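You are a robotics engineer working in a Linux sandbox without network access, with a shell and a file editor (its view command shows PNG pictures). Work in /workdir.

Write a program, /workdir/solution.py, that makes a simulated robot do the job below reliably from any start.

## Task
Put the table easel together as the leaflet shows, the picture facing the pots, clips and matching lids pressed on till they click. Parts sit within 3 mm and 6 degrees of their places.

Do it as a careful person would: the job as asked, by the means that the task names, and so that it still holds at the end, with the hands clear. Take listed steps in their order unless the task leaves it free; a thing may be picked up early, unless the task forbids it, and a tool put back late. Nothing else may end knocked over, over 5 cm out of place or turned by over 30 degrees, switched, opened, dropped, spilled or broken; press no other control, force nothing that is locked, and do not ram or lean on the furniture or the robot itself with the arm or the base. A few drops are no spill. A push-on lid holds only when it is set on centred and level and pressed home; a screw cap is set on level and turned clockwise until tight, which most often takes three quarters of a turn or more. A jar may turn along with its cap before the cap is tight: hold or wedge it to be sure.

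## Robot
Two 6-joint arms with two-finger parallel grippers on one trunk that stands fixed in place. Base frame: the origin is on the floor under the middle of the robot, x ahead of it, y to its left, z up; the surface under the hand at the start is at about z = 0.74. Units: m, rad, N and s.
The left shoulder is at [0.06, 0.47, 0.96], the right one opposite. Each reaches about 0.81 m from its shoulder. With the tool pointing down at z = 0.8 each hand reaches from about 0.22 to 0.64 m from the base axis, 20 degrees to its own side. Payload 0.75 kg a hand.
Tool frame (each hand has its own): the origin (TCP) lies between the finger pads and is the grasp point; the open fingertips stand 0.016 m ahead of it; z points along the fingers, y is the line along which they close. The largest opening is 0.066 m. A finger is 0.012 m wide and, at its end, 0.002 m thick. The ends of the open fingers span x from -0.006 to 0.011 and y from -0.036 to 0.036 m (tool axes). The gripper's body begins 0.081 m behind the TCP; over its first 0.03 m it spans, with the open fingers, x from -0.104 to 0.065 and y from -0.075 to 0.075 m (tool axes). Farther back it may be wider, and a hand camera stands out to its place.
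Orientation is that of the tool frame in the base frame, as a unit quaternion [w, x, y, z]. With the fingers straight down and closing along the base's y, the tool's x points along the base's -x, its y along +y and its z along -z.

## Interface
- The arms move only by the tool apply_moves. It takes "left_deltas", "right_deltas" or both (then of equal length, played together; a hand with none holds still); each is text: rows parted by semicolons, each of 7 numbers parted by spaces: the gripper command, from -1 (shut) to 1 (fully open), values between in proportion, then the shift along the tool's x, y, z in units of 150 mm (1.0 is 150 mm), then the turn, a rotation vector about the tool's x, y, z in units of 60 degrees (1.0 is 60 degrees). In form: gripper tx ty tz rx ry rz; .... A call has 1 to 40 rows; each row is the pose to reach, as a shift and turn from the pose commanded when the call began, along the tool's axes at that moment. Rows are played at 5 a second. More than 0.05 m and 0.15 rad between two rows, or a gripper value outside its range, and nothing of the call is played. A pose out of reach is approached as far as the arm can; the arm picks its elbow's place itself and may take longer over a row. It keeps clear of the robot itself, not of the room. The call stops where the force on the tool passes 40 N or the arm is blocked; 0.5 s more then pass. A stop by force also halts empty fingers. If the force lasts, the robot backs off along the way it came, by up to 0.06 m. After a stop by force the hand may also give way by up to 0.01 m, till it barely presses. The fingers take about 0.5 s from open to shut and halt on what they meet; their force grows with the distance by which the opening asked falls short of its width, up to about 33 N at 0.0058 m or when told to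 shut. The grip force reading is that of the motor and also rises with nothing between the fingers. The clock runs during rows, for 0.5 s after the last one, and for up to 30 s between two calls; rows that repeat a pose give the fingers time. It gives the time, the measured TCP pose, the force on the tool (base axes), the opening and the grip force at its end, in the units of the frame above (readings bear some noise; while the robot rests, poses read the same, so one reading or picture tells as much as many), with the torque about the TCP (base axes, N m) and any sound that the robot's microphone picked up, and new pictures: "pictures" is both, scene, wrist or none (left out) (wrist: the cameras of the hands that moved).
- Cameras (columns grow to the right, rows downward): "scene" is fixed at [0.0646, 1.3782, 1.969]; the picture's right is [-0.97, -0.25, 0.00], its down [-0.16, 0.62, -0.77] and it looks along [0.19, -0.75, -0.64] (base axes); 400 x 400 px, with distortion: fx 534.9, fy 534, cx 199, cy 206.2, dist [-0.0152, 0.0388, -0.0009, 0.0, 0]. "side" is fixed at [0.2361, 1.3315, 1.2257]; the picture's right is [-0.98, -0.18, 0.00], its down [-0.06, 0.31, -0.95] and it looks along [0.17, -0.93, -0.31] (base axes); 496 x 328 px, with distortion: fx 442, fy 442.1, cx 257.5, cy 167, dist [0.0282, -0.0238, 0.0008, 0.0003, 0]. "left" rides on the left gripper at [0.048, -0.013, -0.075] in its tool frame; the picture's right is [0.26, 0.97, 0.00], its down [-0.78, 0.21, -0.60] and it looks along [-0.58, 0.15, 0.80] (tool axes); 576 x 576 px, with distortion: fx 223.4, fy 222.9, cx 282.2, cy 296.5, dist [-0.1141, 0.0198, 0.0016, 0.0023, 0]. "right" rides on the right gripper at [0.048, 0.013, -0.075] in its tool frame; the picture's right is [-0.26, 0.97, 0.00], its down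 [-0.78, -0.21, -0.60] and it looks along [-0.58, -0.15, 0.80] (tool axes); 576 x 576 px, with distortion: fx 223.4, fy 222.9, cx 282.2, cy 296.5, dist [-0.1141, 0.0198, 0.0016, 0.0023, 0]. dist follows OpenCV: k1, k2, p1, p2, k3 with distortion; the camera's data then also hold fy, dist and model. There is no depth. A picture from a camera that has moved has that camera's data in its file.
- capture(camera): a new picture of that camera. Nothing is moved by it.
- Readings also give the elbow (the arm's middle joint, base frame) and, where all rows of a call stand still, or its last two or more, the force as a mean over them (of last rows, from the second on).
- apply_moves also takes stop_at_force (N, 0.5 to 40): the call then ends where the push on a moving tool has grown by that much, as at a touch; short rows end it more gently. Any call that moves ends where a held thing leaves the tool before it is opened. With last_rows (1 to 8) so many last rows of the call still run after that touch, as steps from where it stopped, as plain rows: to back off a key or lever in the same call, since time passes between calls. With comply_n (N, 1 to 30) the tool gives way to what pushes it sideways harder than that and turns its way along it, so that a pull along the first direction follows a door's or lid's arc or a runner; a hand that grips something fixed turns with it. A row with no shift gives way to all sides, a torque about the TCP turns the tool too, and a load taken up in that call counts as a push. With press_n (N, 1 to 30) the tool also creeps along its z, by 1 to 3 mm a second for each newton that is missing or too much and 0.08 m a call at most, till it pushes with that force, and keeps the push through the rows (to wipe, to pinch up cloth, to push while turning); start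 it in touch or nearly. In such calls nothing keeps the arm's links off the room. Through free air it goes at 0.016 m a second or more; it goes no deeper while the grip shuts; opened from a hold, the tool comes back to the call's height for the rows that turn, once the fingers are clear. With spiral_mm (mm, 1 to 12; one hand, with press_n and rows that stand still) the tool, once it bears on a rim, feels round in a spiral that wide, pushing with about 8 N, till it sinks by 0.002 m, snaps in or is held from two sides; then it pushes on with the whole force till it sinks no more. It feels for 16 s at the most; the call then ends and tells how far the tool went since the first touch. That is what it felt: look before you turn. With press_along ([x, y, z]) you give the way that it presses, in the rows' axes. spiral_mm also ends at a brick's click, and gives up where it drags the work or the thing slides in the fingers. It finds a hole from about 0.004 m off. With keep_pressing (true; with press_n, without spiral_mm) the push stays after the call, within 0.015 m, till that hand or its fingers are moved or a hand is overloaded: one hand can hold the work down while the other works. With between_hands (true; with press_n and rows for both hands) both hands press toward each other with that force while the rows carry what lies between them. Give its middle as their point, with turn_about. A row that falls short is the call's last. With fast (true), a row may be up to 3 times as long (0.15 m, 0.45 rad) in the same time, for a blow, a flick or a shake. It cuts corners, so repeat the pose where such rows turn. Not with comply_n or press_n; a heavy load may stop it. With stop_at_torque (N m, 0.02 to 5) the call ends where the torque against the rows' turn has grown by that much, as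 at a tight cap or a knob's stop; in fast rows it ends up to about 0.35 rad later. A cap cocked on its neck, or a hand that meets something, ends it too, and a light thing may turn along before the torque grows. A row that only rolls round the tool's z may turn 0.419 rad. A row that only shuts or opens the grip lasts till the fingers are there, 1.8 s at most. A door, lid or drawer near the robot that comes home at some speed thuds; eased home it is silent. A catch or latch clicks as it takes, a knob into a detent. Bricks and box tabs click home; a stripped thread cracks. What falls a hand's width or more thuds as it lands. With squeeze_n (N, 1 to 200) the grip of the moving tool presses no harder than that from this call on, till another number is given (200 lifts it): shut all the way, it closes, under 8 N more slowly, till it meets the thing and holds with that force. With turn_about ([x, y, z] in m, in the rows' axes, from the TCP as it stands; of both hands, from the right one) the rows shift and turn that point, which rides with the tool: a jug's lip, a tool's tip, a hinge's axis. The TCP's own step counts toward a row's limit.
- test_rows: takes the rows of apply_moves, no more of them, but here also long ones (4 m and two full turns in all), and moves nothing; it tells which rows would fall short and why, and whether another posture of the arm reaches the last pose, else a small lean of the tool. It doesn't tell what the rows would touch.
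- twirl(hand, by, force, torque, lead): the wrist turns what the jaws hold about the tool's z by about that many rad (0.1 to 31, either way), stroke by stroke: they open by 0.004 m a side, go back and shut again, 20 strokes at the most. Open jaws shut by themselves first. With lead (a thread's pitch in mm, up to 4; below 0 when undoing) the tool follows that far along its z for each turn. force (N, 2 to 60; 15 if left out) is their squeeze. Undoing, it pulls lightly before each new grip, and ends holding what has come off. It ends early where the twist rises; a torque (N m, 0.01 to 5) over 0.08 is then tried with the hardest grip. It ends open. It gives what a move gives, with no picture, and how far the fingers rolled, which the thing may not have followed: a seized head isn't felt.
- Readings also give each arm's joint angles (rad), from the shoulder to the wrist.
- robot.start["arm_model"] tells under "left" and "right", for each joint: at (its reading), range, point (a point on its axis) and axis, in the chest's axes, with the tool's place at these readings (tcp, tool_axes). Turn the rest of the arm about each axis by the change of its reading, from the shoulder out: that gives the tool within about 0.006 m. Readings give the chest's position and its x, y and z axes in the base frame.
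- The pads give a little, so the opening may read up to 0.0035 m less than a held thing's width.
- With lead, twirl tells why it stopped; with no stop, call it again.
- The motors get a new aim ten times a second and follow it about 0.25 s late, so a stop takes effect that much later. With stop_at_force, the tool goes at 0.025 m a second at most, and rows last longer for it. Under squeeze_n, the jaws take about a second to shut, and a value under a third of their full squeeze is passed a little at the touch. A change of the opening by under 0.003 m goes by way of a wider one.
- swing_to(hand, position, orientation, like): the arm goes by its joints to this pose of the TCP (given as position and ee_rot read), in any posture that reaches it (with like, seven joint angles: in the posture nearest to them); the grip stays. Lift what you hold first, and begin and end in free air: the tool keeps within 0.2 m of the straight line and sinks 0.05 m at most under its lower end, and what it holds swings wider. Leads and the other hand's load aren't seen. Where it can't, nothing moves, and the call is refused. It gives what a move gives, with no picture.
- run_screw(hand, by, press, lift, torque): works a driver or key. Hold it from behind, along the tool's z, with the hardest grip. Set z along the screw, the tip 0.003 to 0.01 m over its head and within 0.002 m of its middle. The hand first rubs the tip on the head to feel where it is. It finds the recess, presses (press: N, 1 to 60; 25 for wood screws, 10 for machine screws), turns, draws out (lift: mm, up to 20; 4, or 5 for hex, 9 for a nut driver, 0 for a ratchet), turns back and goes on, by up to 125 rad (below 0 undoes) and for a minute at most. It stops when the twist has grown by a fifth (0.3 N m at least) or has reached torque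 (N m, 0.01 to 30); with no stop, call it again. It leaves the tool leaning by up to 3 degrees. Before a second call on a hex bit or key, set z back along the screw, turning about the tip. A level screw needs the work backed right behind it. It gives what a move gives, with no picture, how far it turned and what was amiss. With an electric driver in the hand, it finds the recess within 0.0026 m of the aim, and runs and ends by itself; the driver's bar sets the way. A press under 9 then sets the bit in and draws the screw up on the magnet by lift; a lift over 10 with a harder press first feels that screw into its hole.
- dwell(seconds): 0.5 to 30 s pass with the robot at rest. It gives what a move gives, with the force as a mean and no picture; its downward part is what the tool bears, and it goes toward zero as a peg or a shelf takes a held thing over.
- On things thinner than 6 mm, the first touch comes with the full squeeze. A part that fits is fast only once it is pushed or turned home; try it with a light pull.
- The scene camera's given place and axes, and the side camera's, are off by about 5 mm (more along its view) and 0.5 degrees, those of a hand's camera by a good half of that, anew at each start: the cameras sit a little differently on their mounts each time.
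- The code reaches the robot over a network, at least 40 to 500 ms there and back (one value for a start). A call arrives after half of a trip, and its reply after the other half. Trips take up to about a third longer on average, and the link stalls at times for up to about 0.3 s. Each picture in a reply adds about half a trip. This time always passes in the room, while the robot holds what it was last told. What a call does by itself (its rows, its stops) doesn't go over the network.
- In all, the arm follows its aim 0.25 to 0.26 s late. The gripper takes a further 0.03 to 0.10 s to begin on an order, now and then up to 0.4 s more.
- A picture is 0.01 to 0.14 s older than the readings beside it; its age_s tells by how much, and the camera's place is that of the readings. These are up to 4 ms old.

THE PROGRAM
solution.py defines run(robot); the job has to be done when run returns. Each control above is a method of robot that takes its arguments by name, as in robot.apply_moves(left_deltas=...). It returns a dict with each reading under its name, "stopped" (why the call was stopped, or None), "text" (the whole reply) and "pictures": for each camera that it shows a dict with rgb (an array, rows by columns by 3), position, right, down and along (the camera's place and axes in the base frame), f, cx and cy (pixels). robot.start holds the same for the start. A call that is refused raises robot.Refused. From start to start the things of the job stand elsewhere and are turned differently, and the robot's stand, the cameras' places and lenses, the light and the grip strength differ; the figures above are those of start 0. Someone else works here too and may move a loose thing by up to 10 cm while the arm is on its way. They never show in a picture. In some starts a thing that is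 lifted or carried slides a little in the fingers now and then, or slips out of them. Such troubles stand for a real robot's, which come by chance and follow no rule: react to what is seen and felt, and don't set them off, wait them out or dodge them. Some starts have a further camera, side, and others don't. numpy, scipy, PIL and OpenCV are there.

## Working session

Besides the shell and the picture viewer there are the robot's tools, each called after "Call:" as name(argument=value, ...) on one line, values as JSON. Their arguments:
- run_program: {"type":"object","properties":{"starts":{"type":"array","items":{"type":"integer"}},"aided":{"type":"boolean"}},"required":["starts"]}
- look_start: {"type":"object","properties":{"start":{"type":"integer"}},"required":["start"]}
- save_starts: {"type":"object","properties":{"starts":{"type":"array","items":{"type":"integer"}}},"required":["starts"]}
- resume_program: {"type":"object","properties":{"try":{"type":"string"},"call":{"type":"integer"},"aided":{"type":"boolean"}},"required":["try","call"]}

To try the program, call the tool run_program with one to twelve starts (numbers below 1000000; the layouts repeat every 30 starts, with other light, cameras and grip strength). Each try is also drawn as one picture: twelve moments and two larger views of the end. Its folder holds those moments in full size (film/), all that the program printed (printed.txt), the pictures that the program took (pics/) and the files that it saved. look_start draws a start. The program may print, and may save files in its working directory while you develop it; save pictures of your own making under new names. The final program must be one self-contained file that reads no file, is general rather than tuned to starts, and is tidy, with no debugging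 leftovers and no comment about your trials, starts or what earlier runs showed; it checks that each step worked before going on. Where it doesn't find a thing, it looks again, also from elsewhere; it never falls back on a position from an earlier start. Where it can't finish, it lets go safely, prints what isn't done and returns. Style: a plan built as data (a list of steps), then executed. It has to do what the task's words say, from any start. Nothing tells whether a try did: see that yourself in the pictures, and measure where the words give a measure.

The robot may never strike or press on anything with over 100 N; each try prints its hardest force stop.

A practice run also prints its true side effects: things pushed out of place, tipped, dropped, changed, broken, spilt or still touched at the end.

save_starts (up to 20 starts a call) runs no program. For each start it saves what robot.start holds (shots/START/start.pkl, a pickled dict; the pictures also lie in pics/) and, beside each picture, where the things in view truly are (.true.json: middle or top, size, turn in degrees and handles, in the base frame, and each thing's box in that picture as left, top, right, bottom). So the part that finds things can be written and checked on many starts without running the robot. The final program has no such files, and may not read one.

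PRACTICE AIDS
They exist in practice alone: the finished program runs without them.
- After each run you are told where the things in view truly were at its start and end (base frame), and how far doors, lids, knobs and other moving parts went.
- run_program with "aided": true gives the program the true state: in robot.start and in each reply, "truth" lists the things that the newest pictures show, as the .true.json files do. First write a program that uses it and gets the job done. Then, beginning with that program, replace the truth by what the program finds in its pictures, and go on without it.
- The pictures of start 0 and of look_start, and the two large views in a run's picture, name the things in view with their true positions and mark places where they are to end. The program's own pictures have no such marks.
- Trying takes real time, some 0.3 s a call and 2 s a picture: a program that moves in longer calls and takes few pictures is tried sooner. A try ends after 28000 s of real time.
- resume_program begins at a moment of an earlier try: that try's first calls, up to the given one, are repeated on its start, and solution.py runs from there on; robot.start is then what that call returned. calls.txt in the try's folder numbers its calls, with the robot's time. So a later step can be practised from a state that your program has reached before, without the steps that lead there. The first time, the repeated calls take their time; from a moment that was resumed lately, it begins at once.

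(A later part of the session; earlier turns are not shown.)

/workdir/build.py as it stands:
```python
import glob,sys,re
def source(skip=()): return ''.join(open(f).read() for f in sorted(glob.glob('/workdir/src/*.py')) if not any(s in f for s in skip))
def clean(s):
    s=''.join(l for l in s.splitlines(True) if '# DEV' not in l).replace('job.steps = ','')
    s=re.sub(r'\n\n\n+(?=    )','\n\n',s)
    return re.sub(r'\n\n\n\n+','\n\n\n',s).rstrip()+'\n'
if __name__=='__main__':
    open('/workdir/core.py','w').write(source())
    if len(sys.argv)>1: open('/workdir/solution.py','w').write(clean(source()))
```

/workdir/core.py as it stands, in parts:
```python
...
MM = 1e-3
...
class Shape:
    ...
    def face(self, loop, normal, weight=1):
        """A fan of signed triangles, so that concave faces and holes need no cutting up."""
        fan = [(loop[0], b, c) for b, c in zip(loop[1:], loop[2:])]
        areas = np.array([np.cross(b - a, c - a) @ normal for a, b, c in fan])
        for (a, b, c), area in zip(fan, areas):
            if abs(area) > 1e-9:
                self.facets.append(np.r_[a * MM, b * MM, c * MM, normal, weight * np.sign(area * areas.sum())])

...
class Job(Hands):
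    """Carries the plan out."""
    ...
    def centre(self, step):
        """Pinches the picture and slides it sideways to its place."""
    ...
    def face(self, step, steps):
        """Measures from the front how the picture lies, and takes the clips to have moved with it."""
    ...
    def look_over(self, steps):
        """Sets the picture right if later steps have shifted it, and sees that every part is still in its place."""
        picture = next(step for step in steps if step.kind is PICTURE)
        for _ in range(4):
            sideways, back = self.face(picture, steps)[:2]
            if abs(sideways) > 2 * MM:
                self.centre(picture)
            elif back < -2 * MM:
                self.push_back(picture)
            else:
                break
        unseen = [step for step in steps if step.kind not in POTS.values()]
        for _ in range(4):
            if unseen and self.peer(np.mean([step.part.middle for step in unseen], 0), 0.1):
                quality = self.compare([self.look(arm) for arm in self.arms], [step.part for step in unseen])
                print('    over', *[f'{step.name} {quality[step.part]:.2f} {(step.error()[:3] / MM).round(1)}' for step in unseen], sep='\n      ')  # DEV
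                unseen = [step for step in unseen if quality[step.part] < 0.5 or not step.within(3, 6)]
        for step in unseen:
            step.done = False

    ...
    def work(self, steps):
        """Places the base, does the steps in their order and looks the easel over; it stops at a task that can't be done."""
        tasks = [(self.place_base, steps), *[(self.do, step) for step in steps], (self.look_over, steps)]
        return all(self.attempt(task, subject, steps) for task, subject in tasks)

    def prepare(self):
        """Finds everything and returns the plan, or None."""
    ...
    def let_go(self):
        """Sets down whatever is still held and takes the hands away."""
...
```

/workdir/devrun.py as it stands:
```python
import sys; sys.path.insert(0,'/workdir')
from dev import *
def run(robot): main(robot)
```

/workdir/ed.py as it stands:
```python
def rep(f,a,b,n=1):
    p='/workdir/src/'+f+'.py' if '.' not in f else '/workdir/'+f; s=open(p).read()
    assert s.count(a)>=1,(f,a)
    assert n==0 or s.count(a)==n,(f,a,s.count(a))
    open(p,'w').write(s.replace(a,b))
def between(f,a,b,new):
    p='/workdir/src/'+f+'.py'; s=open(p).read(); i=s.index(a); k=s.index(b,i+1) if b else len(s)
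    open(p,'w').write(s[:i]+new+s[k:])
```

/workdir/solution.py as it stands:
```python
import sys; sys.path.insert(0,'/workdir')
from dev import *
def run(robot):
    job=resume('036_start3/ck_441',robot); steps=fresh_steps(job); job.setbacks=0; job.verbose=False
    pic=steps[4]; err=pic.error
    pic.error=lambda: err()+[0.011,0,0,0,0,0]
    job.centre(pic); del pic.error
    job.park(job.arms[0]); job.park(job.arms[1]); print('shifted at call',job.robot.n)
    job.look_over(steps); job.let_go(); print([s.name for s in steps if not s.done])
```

```bash
cd /workdir; export OMP_NUM_THREADS=1 OPENBLAS_NUM_THREADS=1; cat > t12.py <<'E'
from ed import *
rep('l_job',"""            sideways, back = self.face(picture, steps)[:2]
            if abs(sideways) > 2 * MM:
                self.centre(picture)
            elif back < -2 * MM:
""","""            sideways, back, _, tilt = self.face(picture, steps)[:4]
            if abs(sideways) > 2 * MM:
                self.centre(picture)
            elif (back + 0.115 * tilt) / 2 < -2 * MM:  # it rests on the sides 0.115 m up, so both tell where its foot is
""")
between('l_job',"def run(robot):",None,'''def run(robot):
    job = Job(robot)
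    steps = job.prepare()
    if steps is None:
        print('Nothing is done: the parts could not be made out.')
        return
    finished = job.work(steps)
    job.let_go()
    left = [step.name for step in steps if not step.done] + ['the last check'] * (not finished)
    print('Not done: ' + ', '.join(left) if left else 'The easel is put together.')
''')
E
python3 t12.py; python3 build.py; cp devrun.py solution.py
```

```text
(no output)
```

Call:
run_program(starts=[11,12,13,14,15,17,19,20,22,24])

```text
start 11: the program ran to its end; ended at 655 s after 413 calls; force stops 0; side effects: none; picture: runs/044_start11/film.png
truly, at the start (base frame, m): easel base middle [0.525, 0.073, 0.75], turned 24.0 degrees; green easel side middle [0.485, -0.152, 0.833], turned -103.0 degrees; green easel side middle [0.469, -0.22, 0.833], turned -103.0 degrees; orange cross rail middle [0.508, 0.497, 0.757], turned 31.0 degrees; orange cross rail middle [0.338, 0.168, 0.757], turned 93.0 degrees; picture board middle [0.631, 0.362, 0.828], turned -110.0 degrees; yellow paint pot middle [0.621, -0.144, 0.762], turned 118.0 degrees; red paint pot middle [0.325, -0.126, 0.762], turned 105.0 degrees; brown paint pot middle [0.487, -0.382, 0.762], turned 167.0 degrees; black picture clip middle [0.435, 0.271, 0.755], turned 79.0 degrees; black picture clip middle [0.333, 0.4, 0.755], turned -121.0 degrees; yellow pot lid middle [0.315, -0.004, 0.746], turned -11.0 degrees; red pot lid middle [0.363, -0.219, 0.746], turned 87.0 degrees; brown pot lid middle [0.327, -0.302, 0.746], turned -173.0 degrees; slotted block middle [0.488, -0.189, 0.755], turned -103.0 degrees; slotted rest middle [0.582, 0.38, 0.753], turned -110.0 degrees
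truly, at the end (base frame, m): easel base middle [0.388, 0.053, 0.75], turned 4.0 degrees; green easel side middle [0.476, 0.089, 0.823], turned 4.0 degrees; green easel side middle [0.296, 0.075, 0.823], turned 4.0 degrees; orange cross rail middle [0.383, 0.112, 0.895], turned 4.0 degrees; orange cross rail middle [0.39, 0.04, 0.779], turned 4.0 degrees; picture board middle [0.386, 0.072, 0.856], turned 4.0 degrees; yellow paint pot middle [0.318, -0.021, 0.768], turned 152.0 degrees; red paint pot middle [0.394, -0.014, 0.768], turned 61.0 degrees; brown paint pot middle [0.468, -0.009, 0.768], turned -162.0 degrees; black picture clip middle [0.325, 0.085, 0.922], turned 4.0 degrees; black picture clip middle [0.445, 0.094, 0.922], turned 5.0 degrees; yellow pot lid middle [0.318, -0.021, 0.789], turned -83.0 degrees; red pot lid middle [0.394, -0.014, 0.789], turned 47.0 degrees; brown pot lid middle [0.468, -0.009, 0.789], turned 177.0 degrees; slotted rest middle [0.578, 0.382, 0.753], turned -110.0 degrees; slotted block middle [0.488, -0.189, 0.755], turned -103.0 degrees
END not done: [] cpu 130

start 12: the program ran to its end; ended at 713 s after 465 calls; force stops 0; side effects: none; picture: runs/044_start12/film.png
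truly, at the start (base frame, m): easel base middle [0.515, -0.002, 0.75], turned 1.0 degrees; green easel side middle [0.395, -0.197, 0.833], turned -57.0 degrees; green easel side middle [0.433, -0.256, 0.833], turned -57.0 degrees; orange cross rail middle [0.469, 0.313, 0.771], turned -95.0 degrees; orange cross rail middle [0.316, 0.129, 0.757], turned 107.0 degrees; picture board middle [0.521, 0.308, 0.828], turned -95.0 degrees; yellow paint pot middle [0.477, -0.372, 0.762], turned -55.0 degrees; red paint pot middle [0.603, -0.22, 0.762], turned -134.0 degrees; brown paint pot middle [0.281, -0.274, 0.762], turned -153.0 degrees; black picture clip middle [0.315, 0.468, 0.755], turned -114.0 degrees; black picture clip middle [0.614, 0.345, 0.755], turned 90.0 degrees; yellow pot lid middle [0.279, -0.164, 0.746], turned 139.0 degrees; red pot lid middle [0.291, -0.056, 0.746], turned 50.0 degrees; brown pot lid middle [0.374, -0.373, 0.746], turned -154.0 degrees; slotted rest middle [0.469, 0.313, 0.753], turned -95.0 degrees; slotted block middle [0.424, -0.22, 0.755], turned -57.0 degrees
truly, at the end (base frame, m): easel base middle [0.367, 0.033, 0.75], turned -37.0 degrees; green easel side middle [0.313, 0.11, 0.823], turned -37.0 degrees; green easel side middle [0.457, 0.002, 0.823], turned -37.0 degrees; orange cross rail middle [0.36, 0.023, 0.779], turned 143.0 degrees; orange cross rail middle [0.403, 0.081, 0.895], turned 143.0 degrees; picture board middle [0.379, 0.048, 0.856], turned -37.0 degrees; yellow paint pot middle [0.267, 0.025, 0.768], turned 35.0 degrees; red paint pot middle [0.327, -0.02, 0.768], turned -94.0 degrees; brown paint pot middle [0.387, -0.065, 0.768], turned 177.0 degrees; black picture clip middle [0.342, 0.098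, 0.922], turned 143.0 degrees; black picture clip middle [0.438, 0.026, 0.922], turned 143.0 degrees; yellow pot lid middle [0.267, 0.025, 0.789], turned 177.0 degrees; red pot lid middle [0.327, -0.02, 0.789], turned 149.0 degrees; brown pot lid middle [0.387, -0.065, 0.789], turned -161.0 degrees; slotted rest middle [0.468, 0.313, 0.753], turned -95.0 degrees; slotted block middle [0.423, -0.221, 0.755], turned -57.0 degrees
the base is not in its place
END not done: [] cpu 142

start 13: the program ran to its end; ended at 796 s after 458 calls; force stops 0; side effects: none; picture: runs/044_start13/film.png
truly, at the start (base frame, m): easel base middle [0.467, -0.096, 0.75], turned -89.0 degrees; green easel side middle [0.517, -0.312, 0.833], turned -65.0 degrees; green easel side middle [0.547, -0.376, 0.833], turned -65.0 degrees; orange cross rail middle [0.626, 0.196, 0.757], turned -76.0 degrees; orange cross rail middle [0.385, 0.38, 0.757], turned 10.0 degrees; picture board middle [0.508, 0.162, 0.828], turned -80.0 degrees; yellow paint pot middle [0.248, -0.242, 0.762], turned 0.0 degrees; red paint pot middle [0.635, -0.149, 0.762], turned 160.0 degrees; brown paint pot middle [0.356, -0.376, 0.762], turned 176.0 degrees; black picture clip middle [0.3, 0.302, 0.755], turned 125.0 degrees; black picture clip middle [0.269, 0.162, 0.755], turned 131.0 degrees; yellow pot lid middle [0.3, -0.173, 0.746], turned -129.0 degrees; red pot lid middle [0.279, -0.324, 0.746], turned 107.0 degrees; brown pot lid middle [0.246, -0.449, 0.746], turned -34.0 degrees; slotted block middle [0.542, -0.339, 0.755], turned -65.0 degrees; slotted rest middle [0.456, 0.152, 0.753], turned -80.0 degrees
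truly, at the end (base frame, m): easel base middle [0.375, -0.055, 0.75], turned -29.0 degrees; green easel side middle [0.311, 0.014, 0.823], turned -29.0 degrees; green easel side middle [0.467, -0.074, 0.823], turned -29.0 degrees; orange cross rail middle [0.368, -0.067, 0.779], turned -29.0 degrees; orange cross rail middle [0.404, -0.003, 0.895], turned 151.0 degrees; picture board middle [0.385, -0.039, 0.856], turned -29.0 degrees; yellow paint pot middle [0.277, -0.078, 0.768], turned -63.0 degrees; red paint pot middle [0.342, -0.114, 0.768], turned 162.0 degrees; brown paint pot middle [0.407, -0.152, 0.768], turned -133.0 degrees; black picture clip middle [0.342, 0.006, 0.922], turned -29.0 degrees; black picture clip middle [0.446, -0.053, 0.922], turned -29.0 degrees; yellow pot lid middle [0.277, -0.078, 0.789], turned 142.0 degrees; red pot lid middle [0.342, -0.114, 0.789], turned 48.0 degrees; brown pot lid middle [0.407, -0.152, 0.789], turned -64.0 degrees; slotted block middle [0.542, -0.339, 0.755], turned -65.0 degrees
END not done: [] cpu 141

start 14: the program ran to its end; ended at 1349 s after 589 calls; force stops 0; side effects: ea rail1 on the floor; picture: runs/044_start14/film.png
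truly, at the start (base frame, m): easel base middle [0.574, -0.034, 0.75], turned -97.0 degrees; green easel side middle [0.63, -0.265, 0.833], turned -73.0 degrees; green easel side middle [0.651, -0.332, 0.833], turned -73.0 degrees; orange cross rail middle [0.514, 0.25, 0.771], turned -69.0 degrees; orange cross rail middle [0.355, 0.083, 0.757], turned -93.0 degrees; picture board middle [0.563, 0.269, 0.828], turned -69.0 degrees; yellow paint pot middle [0.371, -0.201, 0.762], turned 23.0 degrees; red paint pot middle [0.438, -0.229, 0.762], turned 172.0 degrees; brown paint pot middle [0.399, -0.43, 0.762], turned 118.0 degrees; black picture clip middle [0.325, 0.224, 0.755], turned 171.0 degrees; black picture clip middle [0.423, -0.061, 0.755], turned 162.0 degrees; yellow pot lid middle [0.62, -0.432, 0.746], turned -135.0 degrees; red pot lid middle [0.48, -0.357, 0.746], turned -42.0 degrees; brown pot lid middle [0.362, -0.051, 0.746], turned 70.0 degrees; slotted rest middle [0.514, 0.25, 0.753], turned -69.0 degrees
truly, at the end (base frame, m): easel base middle [0.458, -0.016, 0.75], turned -27.0 degrees; green easel side middle [0.39, 0.05, 0.823], turned -27.0 degrees; green easel side middle [0.551, -0.031, 0.823], turned -27.0 degrees; orange cross rail middle [0.484, 0.037, 0.895], turned -27.0 degrees; orange cross rail middle [0.364, 0.352, 0.004], turned 65.0 degrees; picture board middle [0.562, 0.265, 0.828], turned -70.0 degrees; yellow paint pot middle [0.371, -0.201, 0.762], turned 23.0 degrees; red paint pot middle [0.438, -0.229, 0.762], turned 172.0 degrees; brown paint pot middle [0.399, -0.43, 0.762], turned 118.0 degrees; black picture clip middle [0.325, 0.224, 0.755], turned 171.0 degrees; black picture clip middle [0.428,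 -0.296, 0.755], turned 4.0 degrees; yellow pot lid middle [0.62, -0.432, 0.746], turned -135.0 degrees; red pot lid middle [0.48, -0.357, 0.746], turned -42.0 degrees; brown pot lid middle [0.341, -0.273, 0.746], turned 53.0 degrees; slotted rest middle [0.516, 0.251, 0.753], turned -70.0 degrees
   #159 apply_moves stopped: stopped in row 13 (left hand): the held thing left the tool; the commanded pose is now the measured one ['heard: thud, th
the left arm was held up: stopped in row 13 (left hand): the held thing left the tool; the commanded pose is now the measured one
the rail has slipped out
no hand can bring the rail there
the rail is nowhere to be seen
END not done: ['lower rail', 'picture', 'left clip', 'right clip', 'yellow pot', 'red pot', 'brown pot', 'yellow lid', 'red lid', 'brown lid'] cpu 291

start 15: the program ran to its end; ended at 726 s after 446 calls; force stops 0; side effects: none; picture: runs/044_start15/film.png
truly, at the start (base frame, m): easel base middle [0.443, -0.1, 0.75], turned -90.0 degrees; green easel side middle [0.544, -0.369, 0.833], turned -110.0 degrees; green easel side middle [0.52, -0.435, 0.833], turned -110.0 degrees; orange cross rail middle [0.537, 0.221, 0.771], turned -63.0 degrees; orange cross rail middle [0.369, 0.321, 0.757], turned -105.0 degrees; picture board middle [0.584, 0.244, 0.828], turned -63.0 degrees; yellow paint pot middle [0.302, -0.441, 0.762], turned 55.0 degrees; red paint pot middle [0.401, -0.276, 0.762], turned 154.0 degrees; brown paint pot middle [0.272, -0.111, 0.762], turned 177.0 degrees; black picture clip middle [0.292, -0.006, 0.755], turned -71.0 degrees; black picture clip middle [0.244, 0.079, 0.755], turned -2.0 degrees; yellow pot lid middle [0.59, -0.208, 0.746], turned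 -165.0 degrees; red pot lid middle [0.424, -0.355, 0.746], turned 170.0 degrees; brown pot lid middle [0.319, -0.33, 0.746], turned -54.0 degrees; slotted block middle [0.543, -0.406, 0.755], turned -110.0 degrees; slotted rest middle [0.537, 0.221, 0.753], turned -63.0 degrees
truly, at the end (base frame, m): easel base middle [0.445, -0.068, 0.75], turned -82.0 degrees; green easel side middle [0.462, 0.025, 0.823], turned -82.0 degrees; green easel side middle [0.487, -0.153, 0.823], turned -82.0 degrees; orange cross rail middle [0.432, -0.07, 0.779], turned 98.0 degrees; orange cross rail middle [0.504, -0.06, 0.895], turned -82.0 degrees; picture board middle [0.464, -0.067, 0.856], turned -82.0 degrees; yellow paint pot middle [0.368, -0.003, 0.768], turned 132.0 degrees; red paint pot middle [0.378, -0.078, 0.768], turned -137.0 degrees; brown paint pot middle [0.389, -0.151, 0.768], turned 76.0 degrees; black picture clip middle [0.49, -0.124, 0.922], turned -82.0 degrees; black picture clip middle [0.473, -0.005, 0.922], turned 98.0 degrees; yellow pot lid middle [0.368, -0.003, 0.789], turned -113.0 degrees; red pot lid middle [0.378, -0.078, 0.789], turned -107.0 degrees; brown pot lid middle [0.389, -0.151, 0.789], turned 16.0 degrees; slotted block middle [0.543, -0.406, 0.755], turned -110.0 degrees; slotted rest middle [0.539, 0.221, 0.753], turned -64.0 degrees
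no hand reaches the top of the picture
END not done: [] cpu 125

start 17: the program ran to its end; ended at 810 s after 446 calls; force stops 0; side effects: none; picture: runs/044_start17/film.png
truly, at the start (base frame, m): easel base middle [0.443, 0.0, 0.75], turned -90.0 degrees; green easel side middle [0.56, -0.27, 0.833], turned -77.0 degrees; green easel side middle [0.575, -0.339, 0.833], turned -77.0 degrees; orange cross rail middle [0.419, 0.254, 0.771], turned -77.0 degrees; orange cross rail middle [0.273, 0.206, 0.757], turned -97.0 degrees; picture board middle [0.469, 0.265, 0.828], turned -77.0 degrees; yellow paint pot middle [0.263, -0.408, 0.762], turned -69.0 degrees; red paint pot middle [0.591, -0.049, 0.762], turned 53.0 degrees; brown paint pot middle [0.289, -0.215, 0.762], turned -15.0 degrees; black picture clip middle [0.554, 0.182, 0.755], turned -134.0 degrees; black picture clip middle [0.628, 0.223, 0.755], turned -59.0 degrees; yellow pot lid middle [0.274, -0.041, 0.746], turned -145.0 degrees; red pot lid middle [0.423, -0.177, 0.746], turned 161.0 degrees; brown pot lid middle [0.395, -0.309, 0.746], turned 8.0 degrees; slotted rest middle [0.419, 0.254, 0.753], turned -77.0 degrees; easel leaflet middle [0.791, 0.104, 0.873], turned -94.0 degrees
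truly, at the end (base frame, m): easel base middle [0.369, -0.045, 0.75], turned -52.0 degrees; green easel side middle [0.336, 0.044, 0.823], turned -52.0 degrees; green easel side middle [0.448, -0.098, 0.823], turned -52.0 degrees; orange cross rail middle [0.359, -0.053, 0.779], turned -52.0 degrees; orange cross rail middle [0.416, -0.008, 0.895], turned 128.0 degrees; picture board middle [0.383, -0.033, 0.856], turned -52.0 degrees; yellow paint pot middle [0.27, -0.028, 0.768], turned -83.0 degrees; red paint pot middle [0.316, -0.086, 0.768], turned 87.0 degrees; brown paint pot middle [0.363, -0.146, 0.768], turned -84.0 degrees; black picture clip middle [0.36, 0.025, 0.922], turned 128.0 degrees; black picture clip middle [0.434, -0.069, 0.922], turned -53.0 degrees; yellow pot lid middle [0.27, -0.028, 0.789], turned 155.0 degrees; red pot lid middle [0.316, -0.086, 0.789], turned -101.0 degrees; brown pot lid middle [0.363, -0.146, 0.789], turned -29.0 degrees; slotted rest middle [0.418, 0.253, 0.753], turned -77.0 degrees; slotted block middle [0.577, -0.302, 0.755], turned -77.0 degrees
END not done: [] cpu 144

start 19: the program ran to its end; ended at 656 s after 429 calls; force stops 0; side effects: none; picture: runs/044_start19/film.png
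truly, at the start (base frame, m): easel base middle [0.479, -0.024, 0.75], turned 83.0 degrees; green easel side middle [0.545, -0.316, 0.833], turned -77.0 degrees; green easel side middle [0.561, -0.384, 0.833], turned -77.0 degrees; orange cross rail middle [0.344, 0.322, 0.757], turned -131.0 degrees; orange cross rail middle [0.444, 0.261, 0.757], turned 93.0 degrees; picture board middle [0.656, 0.244, 0.828], turned -89.0 degrees; yellow paint pot middle [0.525, -0.469, 0.762], turned -165.0 degrees; red paint pot middle [0.652, -0.13, 0.762], turned 95.0 degrees; brown paint pot middle [0.306, -0.157, 0.762], turned -23.0 degrees; black picture clip middle [0.329, 0.09, 0.755], turned 10.0 degrees; black picture clip middle [0.514, 0.373, 0.755], turned 10.0 degrees; yellow pot lid middle [0.365, -0.299, 0.746], turned -151.0 degrees; red pot lid middle [0.38, -0.215, 0.746], turned 19.0 degrees; brown pot lid middle [0.346, -0.406, 0.746], turned 130.0 degrees; slotted block middle [0.564, -0.347, 0.755], turned -77.0 degrees
truly, at the end (base frame, m): easel base middle [0.416, -0.024, 0.75], turned -24.0 degrees; green easel side middle [0.346, 0.039, 0.823], turned -24.0 degrees; green easel side middle [0.511, -0.034, 0.823], turned -24.0 degrees; orange cross rail middle [0.441, 0.03, 0.895], turned 156.0 degrees; orange cross rail middle [0.41, -0.037, 0.779], turned -24.0 degrees; picture board middle [0.424, -0.01, 0.855], turned -24.0 degrees; yellow paint pot middle [0.321, -0.055, 0.768], turned -96.0 degrees; red paint pot middle [0.39, -0.086, 0.768], turned 170.0 degrees; brown paint pot middle [0.457, -0.116, 0.768], turned -45.0 degrees; black picture clip middle [0.487, -0.015, 0.92], turned 156.0 degrees; black picture clip middle [0.377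, 0.034, 0.92], turned 156.0 degrees; yellow pot lid middle [0.321, -0.055, 0.789], turned -69.0 degrees; red pot lid middle [0.39, -0.086, 0.789], turned -49.0 degrees; brown pot lid middle [0.457, -0.116, 0.789], turned 135.0 degrees; slotted block middle [0.564, -0.347, 0.755], turned -77.0 degrees
END not done: [] cpu 131

start 20: the program ran to its end; ended at 770 s after 480 calls; force stops 0; side effects: none; picture: runs/044_start20/film.png
truly, at the start (base frame, m): easel base middle [0.567, 0.131, 0.75], turned 178.0 degrees; green easel side middle [0.574, -0.184, 0.833], turned -90.0 degrees; green easel side middle [0.574, -0.254, 0.833], turned -90.0 degrees; orange cross rail middle [0.653, 0.468, 0.757], turned -97.0 degrees; orange cross rail middle [0.35, 0.386, 0.757], turned -85.0 degrees; picture board middle [0.59, 0.428, 0.828], turned -109.0 degrees; yellow paint pot middle [0.37, -0.316, 0.762], turned 139.0 degrees; red paint pot middle [0.379, -0.092, 0.762], turned 170.0 degrees; brown paint pot middle [0.458, -0.06, 0.762], turned -175.0 degrees; black picture clip middle [0.398, 0.477, 0.755], turned 1.0 degrees; black picture clip middle [0.302, 0.28, 0.755], turned -17.0 degrees; yellow pot lid middle [0.39, 0.173, 0.746], turned -3.0 degrees; red pot lid middle [0.362, -0.226, 0.746], turned 45.0 degrees; brown pot lid middle [0.296, -0.295, 0.746], turned -91.0 degrees; slotted rest middle [0.541, 0.445, 0.753], turned -109.0 degrees
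truly, at the end (base frame, m): easel base middle [0.414, 0.105, 0.75], turned -25.0 degrees; green easel side middle [0.345, 0.17, 0.823], turned -25.0 degrees; green easel side middle [0.508, 0.093, 0.823], turned -25.0 degrees; orange cross rail middle [0.409, 0.094, 0.779], turned 155.0 degrees; orange cross rail middle [0.439, 0.16, 0.895], turned 155.0 degrees; picture board middle [0.422, 0.123, 0.856], turned -25.0 degrees; yellow paint pot middle [0.317, 0.076, 0.768], turned 154.0 degrees; red paint pot middle [0.385, 0.045, 0.768], turned 145.0 degrees; brown paint pot middle [0.453, 0.013, 0.768], turned 174.0 degrees; black picture clip middle [0.375, 0.164, 0.922], turned -25.0 degrees; black picture clip middle [0.484, 0.113, 0.922], turned -26.0 degrees; yellow pot lid middle [0.317, 0.076, 0.789], turned -14.0 degrees; red pot lid middle [0.385, 0.045, 0.789], turned -160.0 degrees; brown pot lid middle [0.453, 0.013, 0.789], turned 65.0 degrees; slotted rest middle [0.539, 0.445, 0.753], turned -109.0 degrees
the left side does not go in
the clip is not in its place
END not done: [] cpu 174

start 22: the program ran to its end; ended at 651 s after 415 calls; force stops 0; side effects: none; picture: runs/044_start22/film.png
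truly, at the start (base frame, m): easel base middle [0.485, 0.096, 0.75], turned 22.0 degrees; green easel side middle [0.466, -0.118, 0.833], turned -79.0 degrees; green easel side middle [0.48, -0.186, 0.833], turned -79.0 degrees; orange cross rail middle [0.552, 0.393, 0.771], turned -118.0 degrees; orange cross rail middle [0.365, 0.423, 0.757], turned 92.0 degrees; picture board middle [0.598, 0.369, 0.828], turned -118.0 degrees; yellow paint pot middle [0.333, -0.311, 0.762], turned -54.0 degrees; red paint pot middle [0.277, 0.155, 0.762], turned 14.0 degrees; brown paint pot middle [0.647, -0.113, 0.762], turned -152.0 degrees; black picture clip middle [0.261, 0.264, 0.755], turned -35.0 degrees; black picture clip middle [0.32, 0.395, 0.755], turned -73.0 degrees; yellow pot lid middle [0.419, -0.329, 0.746], turned -5.0 degrees; red pot lid middle [0.286, -0.187, 0.746], turned 105.0 degrees; brown pot lid middle [0.282, 0.049, 0.746], turned -94.0 degrees; slotted block middle [0.484, -0.15, 0.755], turned -79.0 degrees; slotted rest middle [0.552, 0.393, 0.753], turned -118.0 degrees
truly, at the end (base frame, m): easel base middle [0.447, 0.098, 0.75], turned -36.0 degrees; green easel side middle [0.392, 0.175, 0.823], turned -36.0 degrees; green easel side middle [0.538, 0.068, 0.823], turned -36.0 degrees; orange cross rail middle [0.44, 0.087, 0.779], turned -36.0 degrees; orange cross rail middle [0.482, 0.146, 0.895], turned -36.0 degrees; picture board middle [0.459, 0.113, 0.856], turned -36.0 degrees; yellow paint pot middle [0.348, 0.088, 0.768], turned -138.0 degrees; red paint pot middle [0.407, 0.044, 0.768], turned 39.0 degrees; brown paint pot middle [0.467, 0.0, 0.768], turned -122.0 degrees; black picture clip middle [0.421, 0.163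, 0.922], turned -37.0 degrees; black picture clip middle [0.518, 0.092, 0.922], turned 143.0 degrees; yellow pot lid middle [0.348, 0.088, 0.789], turned 92.0 degrees; red pot lid middle [0.407, 0.044, 0.789], turned -38.0 degrees; brown pot lid middle [0.467, 0.0, 0.789], turned -145.0 degrees; slotted rest middle [0.55, 0.394, 0.753], turned -118.0 degrees
END not done: [] cpu 124

start 24: the program ran to its end; ended at 725 s after 391 calls; force stops 0; side effects: none; picture: runs/044_start24/film.png
truly, at the start (base frame, m): easel base middle [0.467, -0.054, 0.75], turned -169.0 degrees; green easel side middle [0.444, -0.306, 0.833], turned -88.0 degrees; green easel side middle [0.446, -0.376, 0.833], turned -88.0 degrees; orange cross rail middle [0.319, 0.221, 0.757], turned 91.0 degrees; orange cross rail middle [0.355, 0.28, 0.757], turned -84.0 degrees; picture board middle [0.524, 0.21, 0.828], turned -89.0 degrees; yellow paint pot middle [0.7, -0.295, 0.762], turned -102.0 degrees; red paint pot middle [0.329, -0.416, 0.762], turned -88.0 degrees; brown paint pot middle [0.578, -0.34, 0.762], turned 169.0 degrees; black picture clip middle [0.367, 0.133, 0.755], turned 79.0 degrees; black picture clip middle [0.26, 0.204, 0.755], turned -132.0 degrees; yellow pot lid middle [0.274, -0.223, 0.746], turned -149.0 degrees; red pot lid middle [0.269, -0.131, 0.746], turned 40.0 degrees; brown pot lid middle [0.283, -0.31, 0.746], turned 153.0 degrees; slotted block middle [0.456, -0.341, 0.755], turned -88.0 degrees; slotted rest middle [0.473, 0.209, 0.753], turned -89.0 degrees
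truly, at the end (base frame, m): easel base middle [0.409, -0.078, 0.75], turned -91.0 degrees; green easel side middle [0.44, 0.011, 0.823], turned -91.0 degrees; green easel side middle [0.436, -0.169, 0.823], turned -91.0 degrees; orange cross rail middle [0.468, -0.079, 0.895], turned -91.0 degrees; orange cross rail middle [0.395, -0.079, 0.779], turned 89.0 degrees; picture board middle [0.427, -0.078, 0.856], turned -91.0 degrees; yellow paint pot middle [0.343, -0.001, 0.768], turned -73.0 degrees; red paint pot middle [0.341, -0.076, 0.768], turned -12.0 degrees; brown paint pot middle [0.34, -0.151, 0.768], turned -78.0 degrees; black picture clip middle [0.444, -0.139, 0.922], turned 89.0 degrees; black picture clip middle [0.447, -0.019, 0.922], turned -92.0 degrees; yellow pot lid middle [0.343, -0.001, 0.789], turned -151.0 degrees; red pot lid middle [0.341, -0.076, 0.789], turned 99.0 degrees; brown pot lid middle [0.34, -0.151, 0.789], turned -148.0 degrees; slotted block middle [0.456, -0.341, 0.755], turned -88.0 degrees; slotted rest middle [0.472, 0.209, 0.753], turned -89.0 degrees
END not done: [] cpu 127
```

```bash
cd /workdir; for s in 11 12 13 15 17 19 20 22 24; do echo == $s; sed -n '/^brown lid/,$p' runs/044_start$s/log.txt | grep "face\|push\|picture\|^the\|^no" | head -12; done; echo; grep -n -B12 -A30 "#159" runs/044_start14/log.txt | cut -c1-220
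```

```text
== 11
    face 0.78 [-1.2 -4.5  0.5 -2.3  0.1  0.1]
  push right 0.023001837780471678 0.9848077530122112
  pushed [ 0.77746811  1.96294668 -0.08135738]
    face 0.91 [-0.5  0.7 -0.1 -0.1  0.1  0. ]
      picture 0.88 [-0.3  0.7  0.3]
== 12
    face 0.87 [ 1.1 -4.6  0.8 -2.5  0.1  0.1]
  push right 0.021318095490220252 0.8516507396391465
  pushed [-0.42440365  1.98553125  0.74480487]
    face 0.89 [ 1.1  0.8 -0.1 -0.1  0.3 -0.1]
      picture 0.91 [ 0.9  0.6 -0. ]
== 13
    face 0.88 [ 3.1 -7.6  0.8 -3.4 -0.2 -0.3]
  #416 confirm picture True [ -5.7  -3.8  -0.1 | -1.0   1.5  -0.3]
  #418 confirm picture True [  0.3   0.4  -0.1 |  0.2  -0.4   0.2]
    face 0.78 [ 1.1 -3.2 -0.4 -1.4  0.4  0.1]
  push right 0.02156780877082165 0.8516507396391467
  pushed [0.56128331 4.34744738 0.96498295]
    face 0.84 [ 2.6  0.5  0.4  0.1  0.1 -0.1]
  #438 confirm picture True [  0.7   0.6   0.4 | -0.0   0.1   0.2]
  #440 confirm picture True [ -0.3   0.2  -0.2 |  0.1   0.2  -0.0]
    face 0.88 [ 1.2 -1.1 -0.4 -1.9  0.1 -0.2]
  push right 0.023592632618161163 0.8516507396391461
  pushed [1.03506645 3.69902287 0.03719566]
== 15
    face 0.79 [ 2.6 -2.8 -0.6 -1.6 -0.   0.9]
no hand reaches the top of the picture
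    face 0.8 [ 2.7 -3.3 -0.8 -2.   0.1  1.3]
no hand reaches the top of the picture
    face 0.85 [ 1.5 -1.8 -0.6 -1.3  0.2  0. ]
  push right 0.024698463103929542 0.9396926207859081
  pushed [-1.35596891  2.26295766 -0.2814184 ]
    face 0.88 [ 1.3  1.5 -0.3 -0.1 -0.1 -0.2]
      picture 0.88 [1.2 1.1 0.1]
== 17
    face 0.89 [-0.5 -2.1  0.5 -1.2  0.2  0. ]
  push right 0.02194825504881208 0.8516507396391522
  pushed [-1.72067485  2.88946679  1.25889612]
    face 0.91 [-1.1  1.2 -0.1  0.   0.1 -0.1]
      picture 0.87 [-0.8  0.4  0. ]
== 19
    face 0.86 [ 3.  -7.1 -0.  -4.  -0.3 -0.1]
  #413 confirm picture True [ -0.3   2.8   2.1 |  1.5  -0.1   0.2]
  #415 confirm picture True [  0.2   0.2  -0.2 |  0.1  -0.2   0.0]
    face 0.79 [ 0.2 -1.8 -0.7 -1.   0.5  0.4]
      picture 0.77 [ 0.4 -4.7  0.5]
== 20
    face 0.89 [-0.2 -2.6 -0.4 -2.3 -0.1  0.2]
  push left 0.023423764643056188 0.8516507396391465
  pushed [0.74380648 1.79672214 0.5729685 ]
    face 0.92 [ 0.1  1.5 -0.7 -0.7 -0.2  0. ]
      picture 0.93 [-0.   0.8 -0.6]
== 22
    face 0.84 [ 1.8 -1.6 -0.3 -1.5 -0.2 -0.5]
  push right 0.02352920763359495 0.8516507396391461
  pushed [ 1.33527459  1.77001645 -0.9554362 ]
    face 0.88 [ 0.6  1.2 -0.3  0.2 -0.1 -0.1]
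      picture 0.91 [0.9 0.5 0.3]
== 24
    face 0.83 [ 0.8 -4.2  0.3 -2.  -0.3 -0.3]
  push right 0.023103632211056144 0.9848077530122018
  pushed [-3.37095061  1.91704302  1.40381554]
    face 0.92 [-0.5 -0.8  0.1 -0.4 -0.1 -0. ]
      picture 0.87 [-0.4 -0.5  0.3]

48-    close  [[-5.4, 0.5, 22.8], [-5.2, 0.5, 22.8]] [-0.   5.3 -0.3] [16.2 11.9 -1.9] []
49-    close  [[-5.2, 0.9, 19.4], [-5.3, 0.9, 19.7]] [0.3 4.9 0.1] [5.6 3.2 4.3] []
50-    in     [[-0.2, -1.9, 0.6], [-0.3, -1.9, 0.2]] [-0.5  0.2  0.1] [22.7 14.4 -4.9] []
51-    look   [[0.3, -1.3, 0.4], [0.3, -1.3, 0.3]] [-0.1  0.2  0. ] [22.7 14.4 -4.9] [0.91 0.77]
52-    down   [[0.7, -1.3, -1.4], [0.6, -1.3, -1.5]] [-0.1 -0.1  0.1] [1.5 0.6 6.5] []
53-    ease   [[0.7, -0.8, -1.4], [0.9, -0.8, -1.5]] [-0.1 -0.  -0.3] [-15.8 -12.    4.6] []
54-    left [ 0.3  0.1 -0.4 -0.1 -0.1 -0.1] [np.float64(0.84), np.float64(0.83)]
55-top rail
56-  leg rail [0.43 0.39 0.74] left [ 0.  0. 20.] lean 20 variant 1 [0.48 0.04 0.88] True None
57-  #153 confirm rail True [  3.9   2.2   0.4 | -2.7  -0.2   0.2]
58-  #155 confirm rail True [  0.0   0.1  -0.6 |  0.1  -0.0   0.1]
59-  width 0.0078
60:   #159 apply_moves stopped: stopped in row 13 (left hand): the held thing left the tool; the commanded pose is now the measured one ['heard: thud, thud, thud']
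61-the left arm was held up: stopped in row 13 (left hand): the held thing left the tool; the commanded pose is now the measured one
62-the rail has slipped out
63-  #170 confirm clip True [  0.3   1.5  -0.7 |  0.6  -0.2  -0.1]
64-top rail
65-  leg rail [0.51 0.25 0.76] left [40.  0. 20.] lean 60 variant 0 [0.48 0.04 0.88] True None
66-  #172 confirm rail True [  1.1  -1.4  -3.2 | -1.8   0.5  -0.4]
67-  #174 confirm rail True [ -0.7  -0.2   0.1 | -0.2   0.3  -0.3]
68-  width 0.0078
69-    look   [[2.2, 3.1, 30.7], [2.2, 2.3, 33.6]] [ 0.  -0.9 -0.2] [ 0.1 -0.1  2.8] [0.92 0.77 0.89 0.87]
70-    line   [[-0.0, 0.8, 36.8], [-0.0, 1.0, 36.5]] [-0.   0.1  0.1] [ 5.3 -8.8 -3.3] []
71-    close  [[-0.3, -0.3, 30.1], [-0.3, -0.1, 29.9]] [-0.   0.   0.1] [-0.2 -2.3  4.1] []
72-    close  [[0.4, -0.6, 24.8], [0.4, -0.6, 25.1]] [ 0.  -0.1  0. ] [-0.1  0.4  4. ] []
73-    in     [[1.0, -2.5, 10.0], [1.0, -1.1, 11.3]] [-0.  -0.4  0.4] [-1.1  2.9  2.8] []
74-    look   [[0.4, -1.2, 10.3], [0.4, -1.1, 11.0]] [-0.2 -0.2  0. ] [-1.1  2.9  2.8] [0.88 0.82 0.89 0.89]
75-    down   [[-0.3, -0.6, 0.4], [-0.3, -0.2, -0.1]] [-0.1  0.2  0.1] [0.3 1.6 8.2] []
76-    ease   [[-0.5, -0.1, 0.3], [-0.5, -0.3, 0.1]] [-0.2  0.  -0.1] [-4.   3.9  3.8] []
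77-    left [-0.4 -0.1 -0.1 -0.1  0.1  0.2] [ 0.4 -0.4 -0.9 -0.5 -0.  -0.1] [-0.4  0.2  0.   0.3  0.  -0. ] [np.float64(0.92)]
78-lower rail
79-no hand can bring the rail there
80-lower rail
81-the rail is nowhere to be seen
82-  #247 confirm leaflet True [ -0.8  -0.9  -1.2 | -0.3   0.9  -0.6]
83-  #247 confirm picture True [ -1.7  -0.7  -0.8 | -0.8   0.5  -0.1]
84-  #247 confirm slotted rest True [ -0.7  -0.0  -0.8 |  0.2  -1.0  -0.1]
85-lower rail
86-the rail is nowhere to be seen
87-  #291 confirm picture True [  0.1   0.8   2.0 |  0.0  -0.3  -0.5]
88-  #291 confirm red pot True [  2.7  -0.9  -1.4 | -0.3   0.2   0.0]
89-lower rail
90-the rail is nowhere to be seen
```

View /workdir/runs/044_start14/film.png

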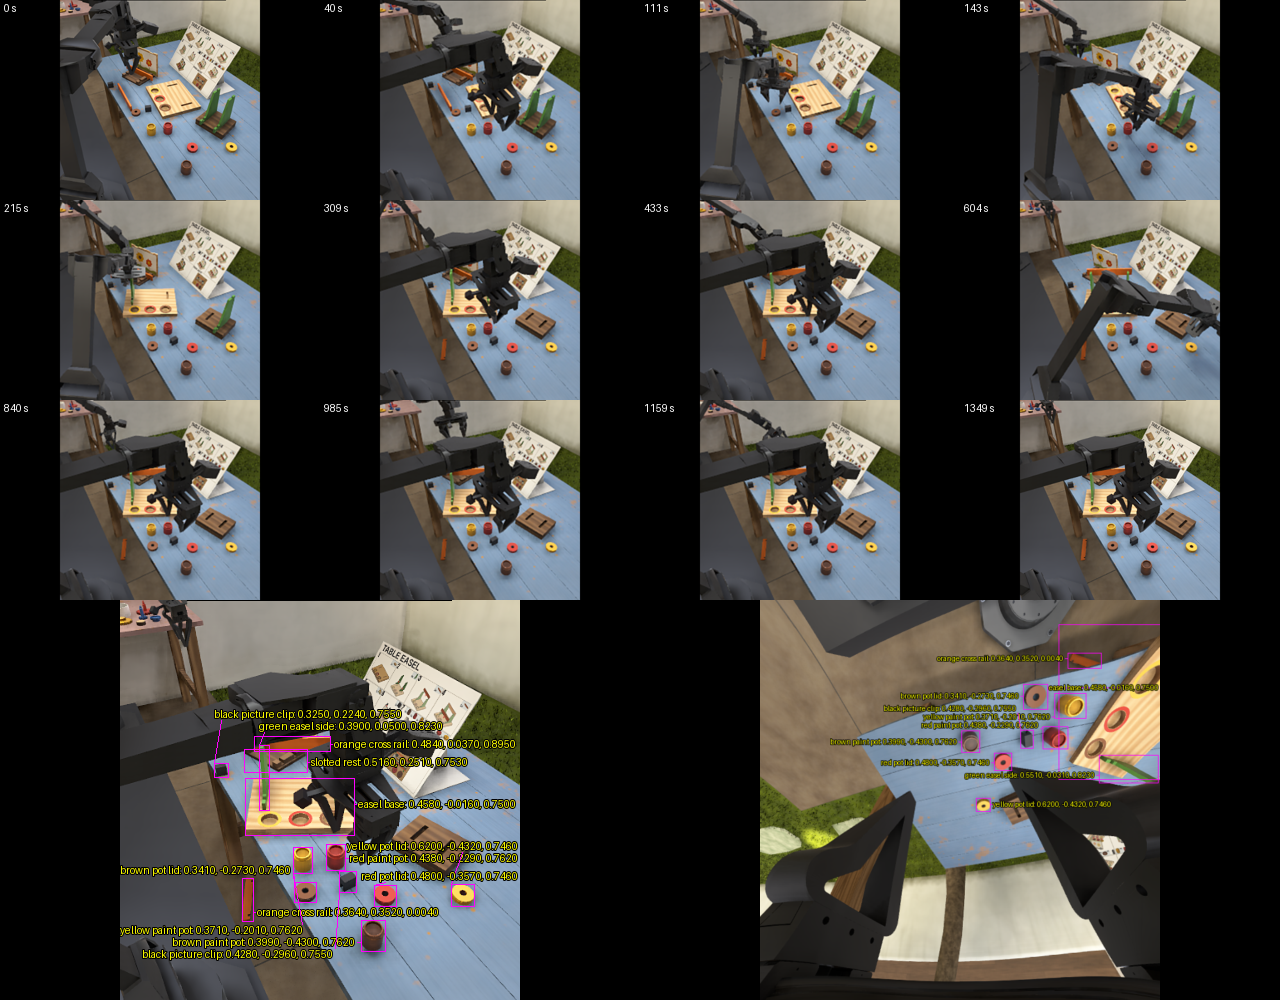

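```bash
cd /workdir; export OMP_NUM_THREADS=1 OPENBLAS_NUM_THREADS=1; grep -l "left the tool\|slipped" runs/*/log.txt runs/*/printed.txt; for f in $(grep -l "left the tool\|slipped" runs/03[0-1]*/log.txt runs/044*/log.txt); do echo == $f; grep -n "leg \|left the tool\|slipped" $f | cut -c1-150 | grep -B20 -m2 "slipped" | head -20; done; ls runs/044_start14/*.pkl | grep ck_ | head -12; sed -n 152,162p runs/044_start14/calls.txt
```

```text
runs/031_start10/log.txt
runs/031_start2/log.txt
runs/031_start23/log.txt
runs/044_start14/log.txt
runs/031_start10/printed.txt
runs/031_start2/printed.txt
runs/031_start23/printed.txt
runs/032_start10/printed.txt
runs/044_start14/printed.txt
== runs/031_start10/log.txt
2:  leg rail [0.63 0.31 0.74] left [80.  0. 24.] lean 40 variant 1 [0.61 0.54 0.74] True None
16:  leg side [ 0.58 -0.18  0.76] right [ 0. 14. 50.] lean 40 variant 0 [0.37 0.13 0.75] True None
29:  leg side [ 0.59 -0.25  0.76] right [ 0. 14. 75.] lean 60 variant 0 [0.54 0.06 0.75] True None
42:  leg rail [0.3  0.24 0.74] left [ 0.  0. 20.] lean 10 variant 0 [0.47 0.12 0.88] True None
55:  leg rail [0.61 0.54 0.74] left [ 0.  0. 20.] lean 10 variant 1 [0.44 0.06 0.76] True None
58:the rail has slipped out
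== runs/031_start2/log.txt
2:  leg red pot [ 0.46 -0.26  0.74] right [ 0.  0. 18.] lean 0 variant 3 [ 0.6  -0.48  0.74] True None
6:  leg yellow lid [ 0.43 -0.1   0.74] right [0. 0. 8.] lean 0 variant 12 [ 0.52 -0.52  0.74] True None
10:  leg clip [0.38 0.04 0.74] left [ 0.  0. 20.] lean 0 variant 1 [0.36 0.24 0.74] True None
27:  leg side [ 0.6  -0.34  0.76] right [ 0. 13. 50.] lean 30 variant 0 [0.36 0.01 0.75] True None
40:  leg side [ 0.57 -0.28  0.76] right [  0.  14. 120.] lean 40 variant 0 [ 0.54 -0.02  0.75] True None
53:  leg rail [0.54 0.16 0.74] left [ 0.  3. 17.] lean 90 variant 0 [0.45 0.03 0.88] True None
56:   #169 apply_moves stopped: stopped in row 8 (left hand): the held thing left the tool; the commanded pose is now the measured one []
57:the left arm was held up: stopped in row 8 (left hand): the held thing left the tool; the commanded pose is now the measured one
58:the rail has slipped out
== runs/031_start23/log.txt
7:  leg side [ 0.48 -0.22  0.76] right [ 0. 14. 50.] lean 40 variant 0 [0.32 0.16 0.75] True None
20:  leg side [ 0.48 -0.29  0.76] right [ 0. 13. 50.] lean 30 variant 0 [0.46 0.04 0.75] True None
39:  leg rail [0.25 0.46 0.74] left [ 0.  0. 20.] lean 10 variant 1 [0.41 0.12 0.88] True None
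42:   #113 apply_moves stopped: stopped in row 7 (left hand): the held thing left the tool; the commanded pose is now the measured one []
43:the left arm was held up: stopped in row 7 (left hand): the held thing left the tool; the commanded pose is now the measured one
44:the rail has slipped out
== runs/044_start14/log.txt
2:  leg rail [0.35 0.08 0.74] left [ 0.  0. 20.] lean 0 variant 0 [0.43 0.39 0.74] True None
7:  leg brown lid [ 0.36 -0.05  0.74] right [0. 0. 8.] lean 0 variant 3 [ 0.34 -0.27  0.74] True None
12:  leg clip [ 0.42 -0.06  0.74] right [ 0.  0. 20.] lean 0 variant 0 [ 0.43 -0.3   0.74] True None
28:  leg side [ 0.63 -0.26  0.76] right [ 0. 13. 50.] lean 30 variant 0 [0.39 0.05 0.75] True None
42:  leg side [ 0.65 -0.33  0.76] right [ 0. 14. 75.] lean 40 variant 0 [ 0.55 -0.03  0.75] True None
56:  leg rail [0.43 0.39 0.74] left [ 0.  0. 20.] lean 20 variant 1 [0.48 0.04 0.88] True None
60:   #159 apply_moves stopped: stopped in row 13 (left hand): the held thing left the tool; the commanded pose is now the measured one ['heard: thud,
61:the left arm was held up: stopped in row 13 (left hand): the held thing left the tool; the commanded pose is now the measured one
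62:the rail has slipped out
runs/044_start14/ck_034_survey.pkl
runs/044_start14/ck_111_hover.pkl
runs/044_start14/ck_125_left_side.pkl
runs/044_start14/ck_136_hover.pkl
runs/044_start14/ck_150_right_side.pkl
runs/044_start14/ck_159_trouble.pkl
runs/044_start14/ck_181_hover.pkl
runs/044_start14/ck_195_top_rail.pkl
runs/044_start14/ck_195_trouble.pkl
runs/044_start14/ck_239_trouble.pkl
runs/044_start14/ck_282_trouble.pkl
runs/044_start14/ck_325_trouble.pkl
152 260.5 s apply_moves
153 260.6 s capture
154 262.0 s apply_moves
155 262.1 s capture
156 263.4 s apply_moves
157 264.2 s apply_moves
158 265.6 s apply_moves
159 269.0 s apply_moves
160 271.4 s apply_moves
161 273.6 s apply_moves
162 274.4 s swing_to
```

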